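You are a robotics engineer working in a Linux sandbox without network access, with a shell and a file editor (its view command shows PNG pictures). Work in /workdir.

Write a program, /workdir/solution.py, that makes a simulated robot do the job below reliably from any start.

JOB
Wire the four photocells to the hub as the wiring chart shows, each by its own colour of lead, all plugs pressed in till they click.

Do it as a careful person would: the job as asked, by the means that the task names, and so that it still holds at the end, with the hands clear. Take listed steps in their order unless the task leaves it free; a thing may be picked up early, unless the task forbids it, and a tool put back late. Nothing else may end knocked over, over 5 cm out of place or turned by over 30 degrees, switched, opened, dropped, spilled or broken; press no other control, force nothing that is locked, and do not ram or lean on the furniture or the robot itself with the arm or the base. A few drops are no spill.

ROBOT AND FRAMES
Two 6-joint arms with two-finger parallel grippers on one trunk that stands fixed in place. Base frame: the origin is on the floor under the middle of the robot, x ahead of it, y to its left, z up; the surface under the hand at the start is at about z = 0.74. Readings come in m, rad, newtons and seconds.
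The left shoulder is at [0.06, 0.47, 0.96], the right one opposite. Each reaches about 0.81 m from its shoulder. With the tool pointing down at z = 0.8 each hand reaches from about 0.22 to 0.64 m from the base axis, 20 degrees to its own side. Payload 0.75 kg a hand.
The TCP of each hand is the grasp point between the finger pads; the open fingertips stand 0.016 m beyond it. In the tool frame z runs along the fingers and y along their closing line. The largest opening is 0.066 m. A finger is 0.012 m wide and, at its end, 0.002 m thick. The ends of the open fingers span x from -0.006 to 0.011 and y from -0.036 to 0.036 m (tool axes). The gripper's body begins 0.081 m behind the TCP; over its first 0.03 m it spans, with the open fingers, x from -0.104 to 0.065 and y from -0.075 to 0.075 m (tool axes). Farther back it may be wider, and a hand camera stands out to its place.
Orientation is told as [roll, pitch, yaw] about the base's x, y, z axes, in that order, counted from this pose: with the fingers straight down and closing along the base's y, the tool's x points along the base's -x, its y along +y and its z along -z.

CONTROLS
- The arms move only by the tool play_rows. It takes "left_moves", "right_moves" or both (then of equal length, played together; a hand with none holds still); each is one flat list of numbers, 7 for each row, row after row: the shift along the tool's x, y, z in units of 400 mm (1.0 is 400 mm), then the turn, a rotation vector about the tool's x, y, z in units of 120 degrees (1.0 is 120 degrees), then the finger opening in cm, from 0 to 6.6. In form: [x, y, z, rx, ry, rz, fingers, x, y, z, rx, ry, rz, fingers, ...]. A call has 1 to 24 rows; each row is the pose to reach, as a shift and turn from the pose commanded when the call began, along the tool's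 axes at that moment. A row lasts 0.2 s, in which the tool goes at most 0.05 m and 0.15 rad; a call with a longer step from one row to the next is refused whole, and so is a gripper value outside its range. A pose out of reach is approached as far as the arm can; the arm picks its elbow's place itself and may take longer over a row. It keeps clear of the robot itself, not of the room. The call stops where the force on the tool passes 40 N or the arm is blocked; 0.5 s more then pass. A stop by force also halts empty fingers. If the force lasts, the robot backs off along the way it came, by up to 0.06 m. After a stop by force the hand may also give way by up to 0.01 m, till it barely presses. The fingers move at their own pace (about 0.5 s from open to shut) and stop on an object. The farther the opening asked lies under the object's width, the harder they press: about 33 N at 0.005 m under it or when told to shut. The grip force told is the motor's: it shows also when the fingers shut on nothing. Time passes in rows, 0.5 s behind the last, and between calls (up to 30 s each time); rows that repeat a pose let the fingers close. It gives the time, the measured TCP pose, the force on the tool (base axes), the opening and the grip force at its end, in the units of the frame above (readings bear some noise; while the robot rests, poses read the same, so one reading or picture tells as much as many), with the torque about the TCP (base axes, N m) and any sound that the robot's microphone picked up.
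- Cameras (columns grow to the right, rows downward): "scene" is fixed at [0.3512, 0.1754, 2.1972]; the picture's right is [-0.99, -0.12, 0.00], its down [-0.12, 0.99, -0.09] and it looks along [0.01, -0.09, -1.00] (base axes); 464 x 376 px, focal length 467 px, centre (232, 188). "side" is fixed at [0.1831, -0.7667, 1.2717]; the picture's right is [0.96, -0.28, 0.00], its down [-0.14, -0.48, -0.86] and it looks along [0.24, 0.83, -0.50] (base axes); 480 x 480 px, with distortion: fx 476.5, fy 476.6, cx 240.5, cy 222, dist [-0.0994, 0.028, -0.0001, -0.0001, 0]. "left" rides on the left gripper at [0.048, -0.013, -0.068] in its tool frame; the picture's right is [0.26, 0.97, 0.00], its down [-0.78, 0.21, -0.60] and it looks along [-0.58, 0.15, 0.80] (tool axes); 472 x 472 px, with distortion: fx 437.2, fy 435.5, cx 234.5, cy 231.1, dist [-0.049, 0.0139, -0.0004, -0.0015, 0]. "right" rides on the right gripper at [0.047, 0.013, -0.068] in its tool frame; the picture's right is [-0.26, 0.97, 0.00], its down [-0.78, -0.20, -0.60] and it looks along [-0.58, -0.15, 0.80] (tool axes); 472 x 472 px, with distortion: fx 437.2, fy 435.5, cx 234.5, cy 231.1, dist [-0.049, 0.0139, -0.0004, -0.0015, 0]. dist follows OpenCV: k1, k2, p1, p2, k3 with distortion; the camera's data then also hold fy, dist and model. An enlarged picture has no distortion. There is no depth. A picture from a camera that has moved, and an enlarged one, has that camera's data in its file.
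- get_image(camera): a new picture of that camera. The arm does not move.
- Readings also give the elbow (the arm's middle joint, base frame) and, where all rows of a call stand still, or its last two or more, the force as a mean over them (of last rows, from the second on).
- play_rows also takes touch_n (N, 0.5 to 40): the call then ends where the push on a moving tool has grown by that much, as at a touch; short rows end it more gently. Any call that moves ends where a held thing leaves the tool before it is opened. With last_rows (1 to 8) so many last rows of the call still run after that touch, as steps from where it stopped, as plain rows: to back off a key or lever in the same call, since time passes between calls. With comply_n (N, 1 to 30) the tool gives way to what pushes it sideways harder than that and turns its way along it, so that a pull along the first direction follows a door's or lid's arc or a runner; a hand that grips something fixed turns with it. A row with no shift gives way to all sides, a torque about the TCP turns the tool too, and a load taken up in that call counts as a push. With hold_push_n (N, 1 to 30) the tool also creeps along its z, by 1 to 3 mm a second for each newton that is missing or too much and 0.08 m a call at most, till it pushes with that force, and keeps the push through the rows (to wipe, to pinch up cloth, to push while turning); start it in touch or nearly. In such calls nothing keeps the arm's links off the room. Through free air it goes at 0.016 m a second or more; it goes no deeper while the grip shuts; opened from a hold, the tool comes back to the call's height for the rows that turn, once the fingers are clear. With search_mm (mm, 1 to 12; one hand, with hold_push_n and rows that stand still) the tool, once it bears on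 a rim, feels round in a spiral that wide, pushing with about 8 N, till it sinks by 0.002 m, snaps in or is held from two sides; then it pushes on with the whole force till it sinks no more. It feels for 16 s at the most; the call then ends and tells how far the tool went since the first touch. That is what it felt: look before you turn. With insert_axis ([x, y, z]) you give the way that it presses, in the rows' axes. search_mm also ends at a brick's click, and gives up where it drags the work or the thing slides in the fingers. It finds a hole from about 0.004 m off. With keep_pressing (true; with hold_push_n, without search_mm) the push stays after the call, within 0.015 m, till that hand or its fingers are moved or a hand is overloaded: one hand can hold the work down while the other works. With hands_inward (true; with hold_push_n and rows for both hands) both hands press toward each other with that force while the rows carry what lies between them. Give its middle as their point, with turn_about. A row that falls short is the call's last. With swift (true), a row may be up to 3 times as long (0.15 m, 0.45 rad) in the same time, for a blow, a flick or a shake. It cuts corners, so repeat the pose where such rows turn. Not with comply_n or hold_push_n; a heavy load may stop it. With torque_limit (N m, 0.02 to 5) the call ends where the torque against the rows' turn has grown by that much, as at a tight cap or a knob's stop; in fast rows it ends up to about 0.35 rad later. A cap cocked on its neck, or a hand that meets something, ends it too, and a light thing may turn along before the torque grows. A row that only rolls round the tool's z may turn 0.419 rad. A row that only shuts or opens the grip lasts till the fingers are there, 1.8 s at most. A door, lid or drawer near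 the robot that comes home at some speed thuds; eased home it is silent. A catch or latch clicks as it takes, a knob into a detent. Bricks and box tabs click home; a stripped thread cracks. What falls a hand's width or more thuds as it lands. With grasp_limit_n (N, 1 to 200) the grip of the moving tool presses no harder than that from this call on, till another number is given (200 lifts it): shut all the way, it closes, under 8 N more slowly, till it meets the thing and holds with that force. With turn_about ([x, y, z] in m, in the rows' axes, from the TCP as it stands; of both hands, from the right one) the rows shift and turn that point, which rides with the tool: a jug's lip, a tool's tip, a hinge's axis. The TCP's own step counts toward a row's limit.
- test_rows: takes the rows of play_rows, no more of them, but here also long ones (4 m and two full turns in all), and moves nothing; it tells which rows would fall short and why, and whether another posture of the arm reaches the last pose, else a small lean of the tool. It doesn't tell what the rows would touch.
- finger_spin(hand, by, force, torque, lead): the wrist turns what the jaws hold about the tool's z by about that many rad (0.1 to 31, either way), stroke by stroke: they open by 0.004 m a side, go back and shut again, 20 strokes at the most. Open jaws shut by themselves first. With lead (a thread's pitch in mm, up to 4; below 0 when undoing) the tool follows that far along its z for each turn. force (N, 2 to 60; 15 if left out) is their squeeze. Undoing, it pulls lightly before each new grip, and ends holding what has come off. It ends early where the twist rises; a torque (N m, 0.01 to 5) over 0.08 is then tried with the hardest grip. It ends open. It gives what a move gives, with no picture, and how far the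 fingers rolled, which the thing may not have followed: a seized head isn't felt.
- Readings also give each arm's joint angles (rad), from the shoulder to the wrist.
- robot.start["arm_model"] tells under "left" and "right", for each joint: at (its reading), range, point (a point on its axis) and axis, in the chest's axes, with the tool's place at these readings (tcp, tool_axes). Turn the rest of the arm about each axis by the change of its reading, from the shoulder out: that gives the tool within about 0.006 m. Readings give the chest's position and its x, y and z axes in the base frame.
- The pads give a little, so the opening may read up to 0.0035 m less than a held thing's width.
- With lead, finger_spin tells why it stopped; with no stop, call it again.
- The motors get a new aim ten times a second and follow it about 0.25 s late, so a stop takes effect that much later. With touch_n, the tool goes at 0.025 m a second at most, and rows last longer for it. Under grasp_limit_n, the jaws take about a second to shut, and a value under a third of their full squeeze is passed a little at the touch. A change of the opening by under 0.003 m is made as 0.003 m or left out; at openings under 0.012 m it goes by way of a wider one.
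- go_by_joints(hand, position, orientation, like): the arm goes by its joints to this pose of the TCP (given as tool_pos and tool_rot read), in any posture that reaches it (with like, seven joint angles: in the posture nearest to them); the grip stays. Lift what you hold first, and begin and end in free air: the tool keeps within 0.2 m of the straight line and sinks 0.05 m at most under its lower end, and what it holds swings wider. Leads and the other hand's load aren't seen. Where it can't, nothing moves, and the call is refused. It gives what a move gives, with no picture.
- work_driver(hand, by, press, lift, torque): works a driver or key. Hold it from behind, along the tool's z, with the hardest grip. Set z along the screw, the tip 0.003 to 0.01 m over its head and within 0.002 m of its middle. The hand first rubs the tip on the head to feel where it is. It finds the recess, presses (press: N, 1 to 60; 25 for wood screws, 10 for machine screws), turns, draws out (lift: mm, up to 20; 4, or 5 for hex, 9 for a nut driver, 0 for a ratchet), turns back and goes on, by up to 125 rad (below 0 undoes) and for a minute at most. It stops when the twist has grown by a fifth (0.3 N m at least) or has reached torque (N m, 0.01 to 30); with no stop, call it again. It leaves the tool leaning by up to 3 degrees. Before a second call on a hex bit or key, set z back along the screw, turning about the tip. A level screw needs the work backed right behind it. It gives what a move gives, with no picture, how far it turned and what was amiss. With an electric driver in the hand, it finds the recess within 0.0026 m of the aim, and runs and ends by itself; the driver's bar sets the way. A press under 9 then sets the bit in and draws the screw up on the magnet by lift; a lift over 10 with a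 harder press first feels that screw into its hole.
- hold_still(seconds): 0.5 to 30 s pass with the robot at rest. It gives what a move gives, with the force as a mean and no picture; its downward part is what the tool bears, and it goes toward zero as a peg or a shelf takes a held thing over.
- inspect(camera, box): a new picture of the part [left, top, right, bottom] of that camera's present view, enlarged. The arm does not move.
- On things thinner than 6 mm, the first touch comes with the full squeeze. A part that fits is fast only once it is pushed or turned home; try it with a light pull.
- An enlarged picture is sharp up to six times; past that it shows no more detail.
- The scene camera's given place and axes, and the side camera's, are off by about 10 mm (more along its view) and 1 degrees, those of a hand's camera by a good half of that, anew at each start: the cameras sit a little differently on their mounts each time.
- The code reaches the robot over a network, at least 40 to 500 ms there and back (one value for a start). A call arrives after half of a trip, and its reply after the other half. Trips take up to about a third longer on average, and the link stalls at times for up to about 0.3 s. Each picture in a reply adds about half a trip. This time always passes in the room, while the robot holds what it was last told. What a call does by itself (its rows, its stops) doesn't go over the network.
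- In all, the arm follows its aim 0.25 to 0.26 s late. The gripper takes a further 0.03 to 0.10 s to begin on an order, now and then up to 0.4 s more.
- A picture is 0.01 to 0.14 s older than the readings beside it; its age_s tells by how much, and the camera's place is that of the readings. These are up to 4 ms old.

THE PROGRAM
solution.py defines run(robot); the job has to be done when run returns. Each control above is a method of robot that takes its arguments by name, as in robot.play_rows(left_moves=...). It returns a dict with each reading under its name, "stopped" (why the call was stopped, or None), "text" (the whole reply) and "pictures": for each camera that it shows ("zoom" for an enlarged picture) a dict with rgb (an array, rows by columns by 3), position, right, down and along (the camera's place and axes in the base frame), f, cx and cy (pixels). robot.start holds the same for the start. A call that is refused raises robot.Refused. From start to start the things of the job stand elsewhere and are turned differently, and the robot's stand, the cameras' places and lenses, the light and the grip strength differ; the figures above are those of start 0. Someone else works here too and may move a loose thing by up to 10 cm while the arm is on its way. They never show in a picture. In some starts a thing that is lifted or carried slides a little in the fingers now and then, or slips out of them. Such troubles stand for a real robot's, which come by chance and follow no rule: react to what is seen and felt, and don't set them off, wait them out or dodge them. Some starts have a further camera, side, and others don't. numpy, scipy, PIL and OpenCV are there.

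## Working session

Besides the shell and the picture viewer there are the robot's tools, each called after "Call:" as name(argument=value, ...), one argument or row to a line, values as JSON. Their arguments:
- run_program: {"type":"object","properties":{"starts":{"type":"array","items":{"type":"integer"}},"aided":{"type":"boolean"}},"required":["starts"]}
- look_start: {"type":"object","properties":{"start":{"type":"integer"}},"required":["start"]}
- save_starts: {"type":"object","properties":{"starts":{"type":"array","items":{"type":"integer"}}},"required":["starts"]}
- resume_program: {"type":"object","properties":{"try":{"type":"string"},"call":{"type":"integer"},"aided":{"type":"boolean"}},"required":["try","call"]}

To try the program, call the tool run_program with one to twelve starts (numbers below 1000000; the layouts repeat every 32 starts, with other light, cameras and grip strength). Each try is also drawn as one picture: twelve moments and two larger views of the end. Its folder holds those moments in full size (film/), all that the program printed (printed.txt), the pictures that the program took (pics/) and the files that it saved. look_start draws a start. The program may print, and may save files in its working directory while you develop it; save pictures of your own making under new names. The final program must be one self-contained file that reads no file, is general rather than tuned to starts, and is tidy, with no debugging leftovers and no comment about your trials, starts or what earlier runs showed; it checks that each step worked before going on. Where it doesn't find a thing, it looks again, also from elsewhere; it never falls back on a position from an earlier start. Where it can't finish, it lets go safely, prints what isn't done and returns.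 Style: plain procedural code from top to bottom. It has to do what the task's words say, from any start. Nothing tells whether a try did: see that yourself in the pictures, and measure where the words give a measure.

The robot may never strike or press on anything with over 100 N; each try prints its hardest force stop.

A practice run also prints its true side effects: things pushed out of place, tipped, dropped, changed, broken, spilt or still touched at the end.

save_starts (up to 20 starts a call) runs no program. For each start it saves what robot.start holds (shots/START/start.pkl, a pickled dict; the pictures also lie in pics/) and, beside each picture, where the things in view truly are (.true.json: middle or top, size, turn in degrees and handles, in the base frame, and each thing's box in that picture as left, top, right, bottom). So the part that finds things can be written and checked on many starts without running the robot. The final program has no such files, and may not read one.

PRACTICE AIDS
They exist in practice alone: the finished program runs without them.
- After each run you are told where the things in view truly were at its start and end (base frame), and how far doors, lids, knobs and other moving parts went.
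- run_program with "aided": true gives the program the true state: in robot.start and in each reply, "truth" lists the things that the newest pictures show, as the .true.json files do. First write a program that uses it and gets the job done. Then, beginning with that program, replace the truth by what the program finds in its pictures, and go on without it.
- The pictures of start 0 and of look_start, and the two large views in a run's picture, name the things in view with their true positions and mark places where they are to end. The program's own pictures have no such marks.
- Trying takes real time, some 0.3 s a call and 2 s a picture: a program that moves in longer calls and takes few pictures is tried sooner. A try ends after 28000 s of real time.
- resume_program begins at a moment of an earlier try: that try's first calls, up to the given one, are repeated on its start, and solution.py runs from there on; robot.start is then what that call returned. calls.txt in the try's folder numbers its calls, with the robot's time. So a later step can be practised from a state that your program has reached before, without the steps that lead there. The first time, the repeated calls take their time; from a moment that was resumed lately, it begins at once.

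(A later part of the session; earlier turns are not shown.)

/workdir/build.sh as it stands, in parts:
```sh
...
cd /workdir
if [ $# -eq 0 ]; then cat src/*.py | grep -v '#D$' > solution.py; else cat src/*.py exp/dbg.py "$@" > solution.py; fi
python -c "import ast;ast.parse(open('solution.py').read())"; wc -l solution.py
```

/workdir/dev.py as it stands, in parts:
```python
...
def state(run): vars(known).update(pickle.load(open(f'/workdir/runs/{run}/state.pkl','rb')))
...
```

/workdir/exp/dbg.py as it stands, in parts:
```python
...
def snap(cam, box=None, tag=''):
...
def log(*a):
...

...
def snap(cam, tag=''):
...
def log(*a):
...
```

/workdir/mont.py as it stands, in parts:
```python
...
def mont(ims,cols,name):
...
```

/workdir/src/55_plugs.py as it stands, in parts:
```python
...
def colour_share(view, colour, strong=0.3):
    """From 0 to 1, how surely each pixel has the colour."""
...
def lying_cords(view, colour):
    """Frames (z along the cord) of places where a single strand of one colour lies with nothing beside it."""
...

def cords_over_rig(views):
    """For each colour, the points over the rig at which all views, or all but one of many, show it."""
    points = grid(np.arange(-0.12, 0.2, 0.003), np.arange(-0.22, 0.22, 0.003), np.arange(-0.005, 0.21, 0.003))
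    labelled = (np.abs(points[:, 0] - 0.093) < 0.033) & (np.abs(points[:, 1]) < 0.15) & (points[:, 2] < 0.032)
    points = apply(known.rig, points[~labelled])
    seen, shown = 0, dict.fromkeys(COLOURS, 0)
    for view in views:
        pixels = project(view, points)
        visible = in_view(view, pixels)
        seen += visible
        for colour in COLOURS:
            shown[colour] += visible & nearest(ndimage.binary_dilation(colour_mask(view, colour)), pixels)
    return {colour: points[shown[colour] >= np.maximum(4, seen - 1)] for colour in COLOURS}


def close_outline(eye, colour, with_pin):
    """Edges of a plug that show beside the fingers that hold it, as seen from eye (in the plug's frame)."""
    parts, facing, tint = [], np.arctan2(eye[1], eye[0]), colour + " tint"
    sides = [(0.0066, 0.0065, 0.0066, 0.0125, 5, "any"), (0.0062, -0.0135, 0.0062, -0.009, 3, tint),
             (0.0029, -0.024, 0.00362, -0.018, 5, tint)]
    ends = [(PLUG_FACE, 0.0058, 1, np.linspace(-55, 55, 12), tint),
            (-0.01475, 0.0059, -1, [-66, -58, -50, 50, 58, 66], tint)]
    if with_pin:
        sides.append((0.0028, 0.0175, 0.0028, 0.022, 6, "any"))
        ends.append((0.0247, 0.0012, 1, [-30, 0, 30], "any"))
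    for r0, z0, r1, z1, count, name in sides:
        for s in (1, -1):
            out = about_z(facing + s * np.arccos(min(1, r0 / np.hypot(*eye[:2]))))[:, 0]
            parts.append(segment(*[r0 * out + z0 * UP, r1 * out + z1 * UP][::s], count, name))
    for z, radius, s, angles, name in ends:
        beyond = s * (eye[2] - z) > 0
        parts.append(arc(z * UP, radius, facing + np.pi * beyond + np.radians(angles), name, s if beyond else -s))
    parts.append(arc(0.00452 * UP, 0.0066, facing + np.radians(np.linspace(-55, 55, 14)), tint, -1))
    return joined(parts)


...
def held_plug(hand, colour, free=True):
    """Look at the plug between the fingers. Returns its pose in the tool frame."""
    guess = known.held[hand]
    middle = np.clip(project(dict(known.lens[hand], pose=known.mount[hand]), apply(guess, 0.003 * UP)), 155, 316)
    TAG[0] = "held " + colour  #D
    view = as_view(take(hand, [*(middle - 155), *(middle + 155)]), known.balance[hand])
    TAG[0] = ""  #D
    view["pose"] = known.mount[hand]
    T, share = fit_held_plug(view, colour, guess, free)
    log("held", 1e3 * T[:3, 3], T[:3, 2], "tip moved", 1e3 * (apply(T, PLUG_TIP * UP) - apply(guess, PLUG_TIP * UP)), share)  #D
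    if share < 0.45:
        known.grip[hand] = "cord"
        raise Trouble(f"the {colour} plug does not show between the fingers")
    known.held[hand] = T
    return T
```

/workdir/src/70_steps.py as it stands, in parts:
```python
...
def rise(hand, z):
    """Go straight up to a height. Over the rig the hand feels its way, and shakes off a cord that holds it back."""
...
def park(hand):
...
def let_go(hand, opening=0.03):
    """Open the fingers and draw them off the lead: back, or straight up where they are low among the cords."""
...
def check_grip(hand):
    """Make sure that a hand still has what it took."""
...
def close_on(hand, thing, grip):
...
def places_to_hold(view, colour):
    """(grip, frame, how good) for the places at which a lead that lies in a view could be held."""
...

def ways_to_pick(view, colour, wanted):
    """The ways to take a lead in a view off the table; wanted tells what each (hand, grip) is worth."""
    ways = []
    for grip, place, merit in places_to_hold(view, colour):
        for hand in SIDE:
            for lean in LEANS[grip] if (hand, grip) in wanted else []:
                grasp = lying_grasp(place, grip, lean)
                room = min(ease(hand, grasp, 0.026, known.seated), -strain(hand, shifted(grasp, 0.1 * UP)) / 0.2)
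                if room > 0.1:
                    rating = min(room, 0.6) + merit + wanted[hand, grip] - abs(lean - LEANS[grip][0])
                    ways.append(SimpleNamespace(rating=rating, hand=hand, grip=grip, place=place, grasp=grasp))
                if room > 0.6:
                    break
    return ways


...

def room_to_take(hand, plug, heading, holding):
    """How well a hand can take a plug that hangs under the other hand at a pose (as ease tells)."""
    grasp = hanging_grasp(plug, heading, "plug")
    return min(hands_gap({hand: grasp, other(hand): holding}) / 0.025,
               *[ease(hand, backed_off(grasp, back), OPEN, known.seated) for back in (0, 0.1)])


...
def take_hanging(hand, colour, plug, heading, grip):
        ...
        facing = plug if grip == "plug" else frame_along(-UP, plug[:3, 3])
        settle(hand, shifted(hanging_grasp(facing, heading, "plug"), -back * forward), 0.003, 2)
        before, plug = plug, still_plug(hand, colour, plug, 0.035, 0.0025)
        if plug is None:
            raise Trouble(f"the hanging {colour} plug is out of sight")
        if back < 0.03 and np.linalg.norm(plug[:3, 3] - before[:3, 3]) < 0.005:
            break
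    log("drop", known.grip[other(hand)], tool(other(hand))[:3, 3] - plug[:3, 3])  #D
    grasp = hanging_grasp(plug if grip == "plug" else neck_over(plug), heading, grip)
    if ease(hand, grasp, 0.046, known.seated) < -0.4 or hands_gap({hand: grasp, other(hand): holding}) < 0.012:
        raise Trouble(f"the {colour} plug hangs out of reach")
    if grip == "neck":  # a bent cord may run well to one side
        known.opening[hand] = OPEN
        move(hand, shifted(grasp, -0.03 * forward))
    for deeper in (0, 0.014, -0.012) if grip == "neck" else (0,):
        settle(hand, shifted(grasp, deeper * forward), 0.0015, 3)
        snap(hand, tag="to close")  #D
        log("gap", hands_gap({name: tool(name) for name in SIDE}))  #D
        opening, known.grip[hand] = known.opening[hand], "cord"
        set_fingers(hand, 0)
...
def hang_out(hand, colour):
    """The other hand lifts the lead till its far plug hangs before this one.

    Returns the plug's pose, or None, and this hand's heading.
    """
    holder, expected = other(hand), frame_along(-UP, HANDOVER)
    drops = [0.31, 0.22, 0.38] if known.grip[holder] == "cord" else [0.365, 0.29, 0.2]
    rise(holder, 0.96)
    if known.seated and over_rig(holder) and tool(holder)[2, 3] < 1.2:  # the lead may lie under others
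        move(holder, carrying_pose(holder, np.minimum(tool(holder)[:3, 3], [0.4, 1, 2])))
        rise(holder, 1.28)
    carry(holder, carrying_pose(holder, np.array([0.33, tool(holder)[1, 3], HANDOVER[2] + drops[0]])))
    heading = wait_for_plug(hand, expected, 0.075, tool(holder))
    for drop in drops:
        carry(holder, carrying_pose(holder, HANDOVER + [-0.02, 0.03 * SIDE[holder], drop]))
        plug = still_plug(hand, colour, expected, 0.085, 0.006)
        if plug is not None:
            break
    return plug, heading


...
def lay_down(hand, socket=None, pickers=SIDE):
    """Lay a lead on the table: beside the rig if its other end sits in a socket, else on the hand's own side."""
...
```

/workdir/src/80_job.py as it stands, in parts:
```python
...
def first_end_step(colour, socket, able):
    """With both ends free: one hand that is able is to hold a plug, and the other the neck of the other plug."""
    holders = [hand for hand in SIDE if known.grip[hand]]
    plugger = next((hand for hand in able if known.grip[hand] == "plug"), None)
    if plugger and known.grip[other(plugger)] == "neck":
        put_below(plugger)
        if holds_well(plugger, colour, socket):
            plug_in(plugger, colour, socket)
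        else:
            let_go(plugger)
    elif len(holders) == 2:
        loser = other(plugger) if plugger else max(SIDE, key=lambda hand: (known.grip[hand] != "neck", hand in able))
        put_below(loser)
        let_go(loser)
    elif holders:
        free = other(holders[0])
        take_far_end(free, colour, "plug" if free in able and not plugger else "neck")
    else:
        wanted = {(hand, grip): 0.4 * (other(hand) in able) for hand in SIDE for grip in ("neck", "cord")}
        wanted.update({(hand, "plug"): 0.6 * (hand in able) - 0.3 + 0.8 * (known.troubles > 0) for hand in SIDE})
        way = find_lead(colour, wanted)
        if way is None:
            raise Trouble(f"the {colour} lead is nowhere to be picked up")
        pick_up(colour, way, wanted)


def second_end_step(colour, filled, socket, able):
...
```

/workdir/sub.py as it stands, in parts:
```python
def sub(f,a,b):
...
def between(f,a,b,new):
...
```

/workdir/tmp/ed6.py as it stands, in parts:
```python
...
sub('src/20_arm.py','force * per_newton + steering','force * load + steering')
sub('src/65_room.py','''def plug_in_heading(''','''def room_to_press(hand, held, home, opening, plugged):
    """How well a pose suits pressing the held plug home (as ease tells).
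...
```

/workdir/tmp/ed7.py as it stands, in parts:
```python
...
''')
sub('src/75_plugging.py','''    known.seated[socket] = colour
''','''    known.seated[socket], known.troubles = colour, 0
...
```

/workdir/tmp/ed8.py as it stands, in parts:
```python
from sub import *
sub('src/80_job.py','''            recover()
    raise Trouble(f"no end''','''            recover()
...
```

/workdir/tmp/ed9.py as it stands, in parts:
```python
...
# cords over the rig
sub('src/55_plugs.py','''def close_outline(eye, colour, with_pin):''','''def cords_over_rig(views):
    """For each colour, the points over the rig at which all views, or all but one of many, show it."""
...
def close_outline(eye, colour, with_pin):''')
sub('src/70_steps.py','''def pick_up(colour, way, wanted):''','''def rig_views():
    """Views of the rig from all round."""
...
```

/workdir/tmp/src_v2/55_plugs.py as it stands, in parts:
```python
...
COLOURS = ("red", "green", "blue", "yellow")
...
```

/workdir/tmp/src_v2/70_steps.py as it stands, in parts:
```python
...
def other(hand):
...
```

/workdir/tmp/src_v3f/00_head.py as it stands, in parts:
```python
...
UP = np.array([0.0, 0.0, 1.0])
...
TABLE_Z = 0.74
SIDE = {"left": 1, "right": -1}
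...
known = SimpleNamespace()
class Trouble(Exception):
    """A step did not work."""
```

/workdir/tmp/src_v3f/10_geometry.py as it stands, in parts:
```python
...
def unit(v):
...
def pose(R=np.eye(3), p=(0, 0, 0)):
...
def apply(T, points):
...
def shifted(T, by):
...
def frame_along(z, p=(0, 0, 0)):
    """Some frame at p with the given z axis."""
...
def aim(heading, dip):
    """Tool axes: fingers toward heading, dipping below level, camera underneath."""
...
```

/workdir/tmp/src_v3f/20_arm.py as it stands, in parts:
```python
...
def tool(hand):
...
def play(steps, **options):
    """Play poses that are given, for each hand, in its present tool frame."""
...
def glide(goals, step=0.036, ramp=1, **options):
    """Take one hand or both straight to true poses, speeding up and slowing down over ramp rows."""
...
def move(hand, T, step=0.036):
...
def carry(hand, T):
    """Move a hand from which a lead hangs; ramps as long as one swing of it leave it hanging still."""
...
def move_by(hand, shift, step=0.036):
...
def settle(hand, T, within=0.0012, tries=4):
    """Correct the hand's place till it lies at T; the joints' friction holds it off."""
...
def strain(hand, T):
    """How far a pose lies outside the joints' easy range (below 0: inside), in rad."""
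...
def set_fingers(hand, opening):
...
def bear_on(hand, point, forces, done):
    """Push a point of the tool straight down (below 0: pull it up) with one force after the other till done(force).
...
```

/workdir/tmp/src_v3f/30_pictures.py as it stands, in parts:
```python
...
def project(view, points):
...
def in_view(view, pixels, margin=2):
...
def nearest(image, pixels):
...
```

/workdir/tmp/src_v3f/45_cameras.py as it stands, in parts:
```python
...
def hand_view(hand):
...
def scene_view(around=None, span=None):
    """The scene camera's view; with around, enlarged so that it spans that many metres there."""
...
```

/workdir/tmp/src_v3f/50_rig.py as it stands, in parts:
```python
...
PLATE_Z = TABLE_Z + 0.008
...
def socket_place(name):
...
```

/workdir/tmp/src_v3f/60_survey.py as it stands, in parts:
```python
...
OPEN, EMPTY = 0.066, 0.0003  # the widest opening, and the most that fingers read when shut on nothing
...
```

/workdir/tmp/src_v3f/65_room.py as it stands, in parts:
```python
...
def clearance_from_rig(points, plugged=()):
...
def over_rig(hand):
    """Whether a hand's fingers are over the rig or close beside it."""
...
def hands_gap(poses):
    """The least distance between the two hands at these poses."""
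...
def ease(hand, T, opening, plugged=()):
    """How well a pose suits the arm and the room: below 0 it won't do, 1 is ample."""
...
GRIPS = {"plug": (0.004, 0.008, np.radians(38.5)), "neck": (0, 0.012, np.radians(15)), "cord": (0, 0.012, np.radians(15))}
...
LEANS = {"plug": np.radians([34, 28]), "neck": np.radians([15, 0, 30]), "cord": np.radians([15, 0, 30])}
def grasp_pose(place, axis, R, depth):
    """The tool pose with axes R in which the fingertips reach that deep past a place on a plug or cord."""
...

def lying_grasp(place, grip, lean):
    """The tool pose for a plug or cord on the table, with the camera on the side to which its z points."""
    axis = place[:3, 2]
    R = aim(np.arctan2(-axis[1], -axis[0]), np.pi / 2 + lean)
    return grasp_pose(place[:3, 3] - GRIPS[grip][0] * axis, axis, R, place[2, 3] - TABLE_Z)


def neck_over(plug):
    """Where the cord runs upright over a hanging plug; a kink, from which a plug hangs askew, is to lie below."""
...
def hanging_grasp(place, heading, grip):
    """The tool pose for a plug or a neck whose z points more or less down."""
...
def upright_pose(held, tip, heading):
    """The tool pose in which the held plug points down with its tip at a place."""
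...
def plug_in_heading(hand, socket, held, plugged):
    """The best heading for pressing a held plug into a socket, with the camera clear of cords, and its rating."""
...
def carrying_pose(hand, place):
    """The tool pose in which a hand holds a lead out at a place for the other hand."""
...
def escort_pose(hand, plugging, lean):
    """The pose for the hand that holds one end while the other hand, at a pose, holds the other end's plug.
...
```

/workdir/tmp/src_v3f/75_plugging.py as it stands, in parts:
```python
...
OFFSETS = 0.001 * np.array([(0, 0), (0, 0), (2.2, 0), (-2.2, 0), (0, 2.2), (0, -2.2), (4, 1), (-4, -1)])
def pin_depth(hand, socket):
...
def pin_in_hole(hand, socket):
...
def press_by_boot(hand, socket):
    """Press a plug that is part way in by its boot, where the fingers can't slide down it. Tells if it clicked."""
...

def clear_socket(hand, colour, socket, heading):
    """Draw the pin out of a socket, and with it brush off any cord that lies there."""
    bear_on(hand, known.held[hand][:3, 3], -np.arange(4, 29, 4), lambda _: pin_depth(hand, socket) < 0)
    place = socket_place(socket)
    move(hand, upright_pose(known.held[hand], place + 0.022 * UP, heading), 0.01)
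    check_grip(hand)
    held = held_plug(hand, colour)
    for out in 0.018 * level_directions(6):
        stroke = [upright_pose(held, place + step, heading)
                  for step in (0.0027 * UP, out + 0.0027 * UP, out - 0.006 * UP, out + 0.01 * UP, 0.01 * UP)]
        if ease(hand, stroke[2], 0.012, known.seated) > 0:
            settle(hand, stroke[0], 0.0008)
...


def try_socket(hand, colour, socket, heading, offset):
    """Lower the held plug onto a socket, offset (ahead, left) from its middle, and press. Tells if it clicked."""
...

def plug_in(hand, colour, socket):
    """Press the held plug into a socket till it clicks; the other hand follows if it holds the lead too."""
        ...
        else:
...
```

View /workdir/tmp/a.png

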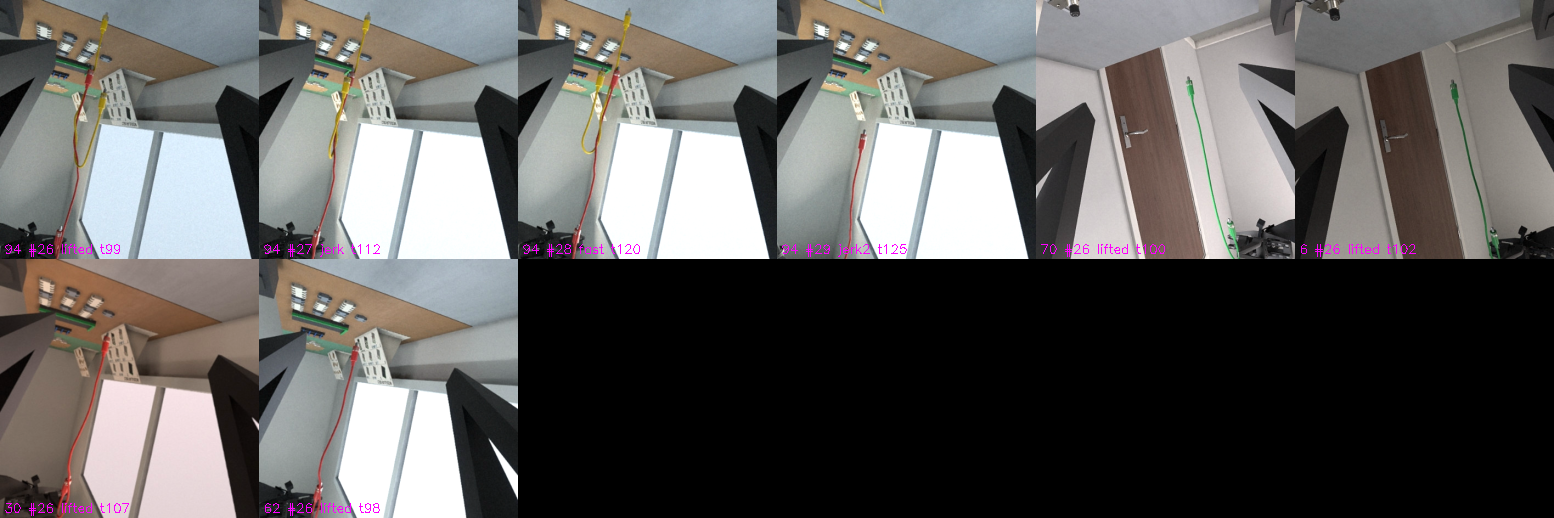

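```bash
cd /workdir && cat > tmp/ed10.py <<'EOF'
from sub import *
between('src/55_plugs.py','def cords_over_rig(views):','def close_outline(', '''def raised_cords(above, views, colour):
    """Frames (z along the cord) of places where a view from above shows a free strand, at whatever height.

    Each lies where, along the line of sight, the other views show the colour too.
    """
    def height_found(point):
        line = point + np.outer(np.arange(0, 0.2, 0.001), (eye - point) / (eye - point)[2])
        seen = np.array([in_view(view, project(view, line)) for view in views])
        shown = np.array([nearest(share, project(view, line)) for view, share in zip(views, shares)])
        score = (seen * shown).sum(0) / np.maximum(3, seen.sum(0))
        return line[np.argmax(score)], score.max()

    eye, found = above["pose"][:3, 3], []
    shares = [cv2.GaussianBlur(colour_share(view, colour, 0.2), (0, 0), 1.5) for view in views]
    for T in lying_cords(above, colour):
        (a, middle, b), scores = zip(*[height_found(apply(T, along * UP)) for along in (-0.008, 0, 0.008)])
        if min(scores) > 0.55 and abs(unit(b - a)[2]) < 0.75 and np.linalg.norm((a + b) / 2 - middle) < 0.003:
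            found.append(frame_along(b - a, middle))
    return found


def has_moved(views, colour):
    """Whether something of a colour has changed its place between two views from one pose."""
    shares = [colour_share(view, colour) for view in views]
    counts = [np.sum((a > 0.6) & (ndimage.maximum_filter(b, 7) < 0.2)) for a, b in (shares, shares[::-1])]
    log("moved", colour, counts)  #D
    return min(counts) > 120


''')
sub('src/55_plugs.py','''    if share < 0.45:
        known.grip[hand] = "cord"
        raise Trouble(f"the {colour} plug does not show between the fingers")
    known.held[hand] = T
    return T''','''    if share >= 0.45:
        known.held[hand] = T
    elif free:
        known.grip[hand] = "cord"
        raise Trouble(f"the {colour} plug does not show between the fingers")
    return known.held[hand]''')
sub('src/65_room.py','''    """The tool pose for a plug or cord on the table, with the camera on the side to which its z points."""
    axis = place[:3, 2]
    R = aim(np.arctan2(-axis[1], -axis[0]), np.pi / 2 + lean)
    return grasp_pose(place[:3, 3] - GRIPS[grip][0] * axis, axis, R, place[2, 3] - TABLE_Z)''','''    """The tool pose for a lying plug or cord, with the camera on the side to which its z points."""
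    axis = place[:3, 2]
    R = aim(np.arctan2(-axis[1], -axis[0]), np.pi / 2 + lean)
    depth = min(0.008, clearance_from_rig(place[None, :3, 3])) if is_raised(place) else place[2, 3] - TABLE_Z
    return grasp_pose(place[:3, 3] - GRIPS[grip][0] * axis, axis, R, depth)''')
sub('src/65_room.py','''def lying_grasp(''','''def is_raised(place):
    return place[2, 3] > PLATE_Z


def lying_grasp(''')
between('src/70_steps.py','def ways_to_pick(','def room_to_take(','''def places_on_rig(colour):
    """The same for a lead that has fallen on the rig, which the hands look at from all round."""
    above, views = scene_view(apply(known.rig, [0.05, 0, 0]), 0.55), []
    for hand in SIDE:
        for heading, dip in ((0.1, 1.4), (0.5, 1.85), (0.8, 1.57), (1.3, 1.57)):
            R = aim(-heading * SIDE[hand], dip)
            T = pose(R, apply(known.rig, [0.05, 0.05 * SIDE[hand], 0.04]) - R @ apply(known.mount[hand], 0.38 * UP))
            if ease(hand, T, OPEN) > 0:
                move(hand, T)
                views.append(hand_view(hand))
        park(hand)
    VIEWS.append([above] + views)  #D
    return [("cord", frame_along(s * T[:3, 2], T[:3, 3]), -abs(T[2, 2]))
            for T in raised_cords(above, views, colour) for s in (1, -1)]


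def ways_to_pick(places, wanted):
    """The ways to pick a lead up at some places; wanted tells what each (hand, grip) is worth."""
    ways = []
    for grip, place, merit in places:
        for hand in SIDE:
            for lean in LEANS[grip] if (hand, grip) in wanted else []:
                grasp = lying_grasp(place, grip, lean)
                room = min(ease(hand, shifted(grasp, 0.008 * is_raised(place) * UP), 0.026, known.seated),
                           -strain(hand, shifted(grasp, 0.1 * UP)) / 0.2)
                if room > 0.1:
                    rating = min(room, 0.6) + merit + wanted[hand, grip] - abs(lean - LEANS[grip][0])
                    ways.append(SimpleNamespace(rating=rating, hand=hand, grip=grip, place=place, grasp=grasp))
                if room > 0.6:
                    break
    return ways


def table_views():
    return [scene_view(np.array([0.4, y, TABLE_Z]), 0.55) for y in (0.42, 0, -0.42)]


def find_lead(colour, wanted):
    """The best way to pick up a lead, or None. The scene camera looks first, then the hands' cameras."""
    def fresh_ways(places):
        return [way for way in ways_to_pick(places, wanted) if 2 > sum(
            np.linalg.norm(way.grasp[:3, 3] - place) < 0.03 for place in known.tried[colour])]

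    ways = [way for view in table_views() for way in fresh_ways(places_to_hold(view, colour))]
    if not ways and any(grip == "cord" for _, grip in wanted):
        ways = fresh_ways(places_on_rig(colour))
    for hand in SIDE:
        if not ways:
            for x, y in ((0.36, 0.55), (0.22, 0.55), (0.22, 0.3), (0.36, 0.3), (0.24, 0.06)):
                move(hand, pose(aim(-0.3 * SIDE[hand], 1.85), [x, y * SIDE[hand], 1.0]))
                ways += fresh_ways(places_to_hold(hand_view(hand), colour))
            park(hand)
    return max(ways, key=lambda way: way.rating, default=None)


def look_closer(colour, planned, wanted):
    """The way to pick a lead off the table, near a planned one, as the hand's own camera shows it."""
    hand = planned.hand
    above = shifted(planned.grasp, 0.04 * planned.place[:3, 2] * (planned.grip != "plug") + 0.09 * UP)
    move(hand, shifted(above, 0.1 * UP))
    move(hand, above)
    ways = ways_to_pick(places_to_hold(hand_view(hand), colour), {key: wanted[key] for key in wanted if key[0] == hand})
    if not ways:
        raise Trouble(f"the {colour} lead is no longer where it was")
    return max(ways, key=lambda way: way.rating - 5 * np.linalg.norm(way.place[:3, 2:] - planned.place[:3, 2:]))


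def pick_up(colour, way, wanted):
    """Take a lying lead and lift it."""
    hand = way.hand
    known.tried[colour].append(way.grasp[:3, 3])
    log("pick", hand, way.grip, way.place[:3, 3], way.place[:3, 2], way.rating)  #D
    known.opening[hand] = OPEN
    if is_raised(way.place):
        move(hand, shifted(way.grasp, (0.99 - way.grasp[2, 3]) * UP))
        set_fingers(hand, 0.022)
    else:
        way = look_closer(colour, way, wanted)
    log("pick", hand, way.grip, way.place[:3, 3], way.place[:3, 2], way.rating)  #D
    known.opening[hand] = 0.028 if way.grip == "plug" else 0.022
    move(hand, shifted(way.grasp, 0.07 * UP))
    settle(hand, shifted(way.grasp, 0.016 * UP), 0.002, 3)
    for depth in (0, 0.002):
        move(hand, shifted(way.grasp, -depth * UP), 0.005)
        log("pick error", tool(hand)[:3, 3] - way.grasp[:3, 3], known.last[hand + "_ft_force"])  #D
    snap(hand, tag="to pick")  #D
    close_on(hand, way.place, way.grip)
    move_by(hand, 0.06 * UP, 0.015)
    snap(hand, tag="picked")  #D
    rise(hand, 0.96)
    check_grip(hand)


def lift_off_rig(hand):
    """Over a rig with cords on it, lift a lead all the way before it is carried off: it may lie under them."""
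    rise(hand, 0.96)
    if known.seated and over_rig(hand) and tool(hand)[2, 3] < 1.2:
        move(hand, carrying_pose(hand, np.minimum(tool(hand)[:3, 3], [0.4, 1, 2])))
        rise(hand, 1.28)


def lift_alone(holder, colour):
    """Hold a lead high over the table, and jerk it till the other hand sees no second lead hang on it."""
    hand, place = other(holder), np.array([0.35, 0.33 * SIDE[holder], 1.34])
    loose = set(COLOURS) - {colour, *known.seated.values()}
    if not loose:
        return
    lift_off_rig(holder)
    carry(holder, carrying_pose(holder, np.array([0.35, tool(holder)[1, 3], place[2]])))
    for _ in range(4):
        views = []
        for ahead in (0.07, 0):
            carry(holder, carrying_pose(holder, place + [ahead, 0, 0]))
            settle(hand, pose(aim(1.35 * SIDE[holder], 0.63), [0.3, 0.1 * SIDE[hand], 1.07]), 0.007)
            views.append(hand_view(hand))
        check_grip(holder)
        if not any(has_moved(views, name) for name in sorted(loose)):
            return
        move_by(holder, -0.16 * UP)
        jerk = pose(p=0.14 * tool(holder)[2, :3])
        play({holder: [jerk, jerk, pose(), pose()] * 6}, swift=True)
        log("JERKED", tool(holder)[:3, 3])  #D
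    park(hand)
    lay_down(holder)
    raise Trouble(f"another lead hangs on the {colour} one")


''')
sub('src/70_steps.py','''    rise(holder, 0.96)
    if known.seated and over_rig(holder) and tool(holder)[2, 3] < 1.2:  # the lead may lie under others
        move(holder, carrying_pose(holder, np.minimum(tool(holder)[:3, 3], [0.4, 1, 2])))
        rise(holder, 1.28)
''','''    lift_off_rig(holder)
''')
sub('src/70_steps.py','''    grasp = hanging_grasp(plug if grip == "plug" else neck_over(plug), heading, grip)
    if ease(hand, grasp, 0.046, known.seated) < -0.4 or hands_gap({hand: grasp, other(hand): holding}) < 0.012:
        raise Trouble(f"the {colour} plug hangs out of reach")
''','''    place = plug if grip == "plug" else neck_over(plug)
    for askew in (1, 0.6, 0.25):  # where room is short, the hand follows less of the plug's slant
        grasp = hanging_grasp(frame_along(askew * place[:3, 2] - (1 - askew) * UP, place[:3, 3]), heading, grip)
        if ease(hand, grasp, 0.046, known.seated) > -0.4 and hands_gap({hand: grasp, other(hand): holding}) > 0.012:
            break
    else:
        raise Trouble(f"the {colour} plug hangs out of reach")
''')
sub('src/80_job.py','''            raise Trouble(f"the {colour} lead is nowhere to be picked up")
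        pick_up(colour, way, wanted)
''','''            raise Trouble(f"the {colour} lead is nowhere to be picked up")
        pick_up(colour, way, wanted)
        lift_alone(way.hand, colour)
''')
sub('src/75_plugging.py','''def clear_socket(hand, colour, socket, heading):
    """Draw the pin out of a socket, and with it brush off any cord that lies there."""
    bear_on(hand, known.held[hand][:3, 3], -np.arange(4, 29, 4), lambda _: pin_depth(hand, socket) < 0)
''','''def draw_out(hand, socket):
    if known.grip[hand] and pin_depth(hand, socket) > 0:
        bear_on(hand, known.held[hand][:3, 3], -np.arange(4, 29, 4), lambda _: pin_depth(hand, socket) < 0)


def clear_socket(hand, colour, socket, heading):
    """Draw the pin out of a socket, and with it brush off any cord that lies there."""
    draw_out(hand, socket)
''')
between('src/75_plugging.py','def plug_in(hand, colour, socket):',None,'''def press_home(hand, colour, socket, heading):
    """Try a socket till the plug clicks: a little aside after a miss, in other ways after a jam."""
    misses = jams = 0
    while not try_socket(hand, colour, socket, heading, OFFSETS[misses]):
        if not pin_in_hole(hand, socket):
            misses += 1
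            move_by(hand, 0.012 * UP, 0.005)
        elif jams and press_by_boot(hand, socket):
            break
        else:
            jams += 1
            clear_socket(hand, colour, socket, heading)
        if misses == len(OFFSETS) or jams == 4:
            known.failures[hand, socket] += 1
            raise Trouble(f"the {colour} plug does not go into {socket}")
    log("CLICK", socket, OFFSETS[misses], jams)  #D


def plug_in(hand, colour, socket):
    """Take the held plug to a socket and press it in; the other hand follows if it holds the lead too."""
    held, place, helper = known.held[hand], socket_place(socket), other(hand)
    heading, rating = plug_in_heading(hand, socket, held, known.seated)
    log("plug in", hand, socket, np.degrees(heading), rating)  #D
    rise(hand, 0.95)
    for tip, lean in ((place * [1, 1, 0] + (PLATE_Z + 0.17) * UP, 0.7), (place + 0.022 * UP, 0.6)):
        goals = {hand: upright_pose(held, tip, heading)}
        if known.grip[helper]:
            goals[helper] = escort_pose(helper, goals[hand], lean)
        glide(goals, 0.025)
    try:
        press_home(hand, colour, socket, heading)
    except Trouble:
        draw_out(hand, socket)
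        raise
    known.seated[socket], known.troubles = colour, 0
    let_go(hand, 0.024)
''')
open('exp/dbg.py','a').write('''
VIEWS = []
_dump = dump
def dump():
    _dump()
    if VIEWS:
        pickle.dump([[{k: (v.astype('f2') if k == 'rgb' else v) for k, v in w.items() if k in ('rgb', 'f', 'centre', 'pose', 'hidden')} for w in views] for views in VIEWS[:2]], open('views.pkl', 'wb'))
''')
EOF
PYTHONPATH=$PYTHONPATH:. python tmp/ed10.py && grep -n "def rig_views" src/*.py; cat > tmp/rc.py <<'EOF'
exec(open('dev.py').read())
import sys
run=sys.argv[1]; state(run)
views=pickle.load(open(f'runs/{run}/views.pkl','rb'))
if isinstance(views[0],list): views=views[int(sys.argv[2])]
views=[{k:(v[k].astype('f4') if k=='rgb' else v[k]) for k in v if k in ('rgb','f','centre','pose','hidden')} for v in views]
ims=[np.clip(v['rgb']*1.2,0,255).astype('u1') for v in views]
for c in COLOURS:
    t=time.time(); R=raised_cords(views[0],views[1:],c)
    ways=ways_to_pick([("cord",frame_along(s*T[:3,2],T[:3,3]),-abs(T[2,2])) for T in R for s in (1,-1)],{(h,'cord'):0 for h in SIDE})
    print(c,len(lying_cords(views[0],c)),len(R),len(ways),round(time.time()-t,1),[round(T[2,3],3) for T in R][::3])
    for v,im in zip(views,ims):
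        for T in R:
            a,b=project(v,apply(T,[[0,0,-.003],[0,0,.003]])); cv2.line(im,tuple(a.round().astype(int)),tuple(b.round().astype(int)),(255,0,255),1)
mont([cv2.resize(i,(472,472),interpolation=cv2.INTER_AREA) for i in ims[:1]+ims[1::3]][:3],3,'tmp/a.png')
EOF
PYTHONPATH=$PYTHONPATH:. python tmp/rc.py 042_start94
```

```text
red 29 28 27 0.3 [np.float64(0.855), np.float64(0.849), np.float64(0.841), np.float64(0.839), np.float64(0.83), np.float64(0.854), np.float64(0.853), np.float64(0.854), np.float64(0.854), np.float64(0.853)]
green 44 19 6 0.2 [np.float64(0.789), np.float64(0.869), np.float64(0.873), np.float64(0.878), np.float64(0.882), np.float64(0.88), np.float64(0.832)]
blue 5 2 0 0.1 [np.float64(0.83)]
yellow 10 3 0 0.1 [np.float64(0.828)]
```

View /workdir/tmp/a.png

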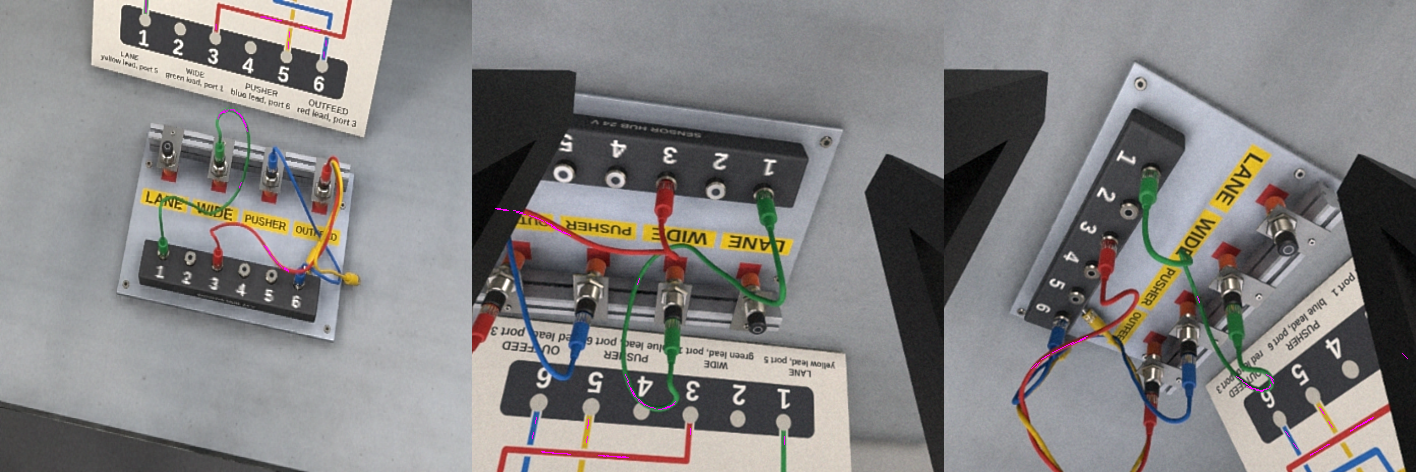

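```bash
cd /workdir && ls && cat build.sh && wc -l src/*.py && ls runs | tail -20
```

```text
at.py
build.sh
dev.py
exp
lg.py
mont.py
mp.py
pics
pr.py
pstat.py
runs
shots
solution.py
src
start0
sub.py
tb.sh
tmp
tr.sh
#!/bin/sh
# ./build.sh            -> final solution.py from src/ (lines ending in #D are dropped)
# ./build.sh exp/x.py   -> src/ + debugging helpers + experiment
cd /workdir
if [ $# -eq 0 ]; then cat src/*.py | grep -v '#D$' > solution.py; else cat src/*.py exp/dbg.py "$@" > solution.py; fi
python -c "import ast;ast.parse(open('solution.py').read())"; wc -l solution.py
   25 src/00_head.py
   66 src/10_geometry.py
  223 src/20_arm.py
  168 src/30_pictures.py
   36 src/40_fingers.py
   28 src/45_cameras.py
  103 src/50_rig.py
   47 src/52_chart.py
  241 src/55_plugs.py
  125 src/60_survey.py
  179 src/65_room.py
  481 src/70_steps.py
  136 src/75_plugging.py
  196 src/80_job.py
 2054 total
040_start9
041_start115
041_start44
041_start45
041_start68
041_start70
041_start74
041_start75
041_start83
041_start94
041_start95
042_start94
043_start11
043_start30
043_start31
043_start38
043_start6
043_start62
043_start70
043_start94
```

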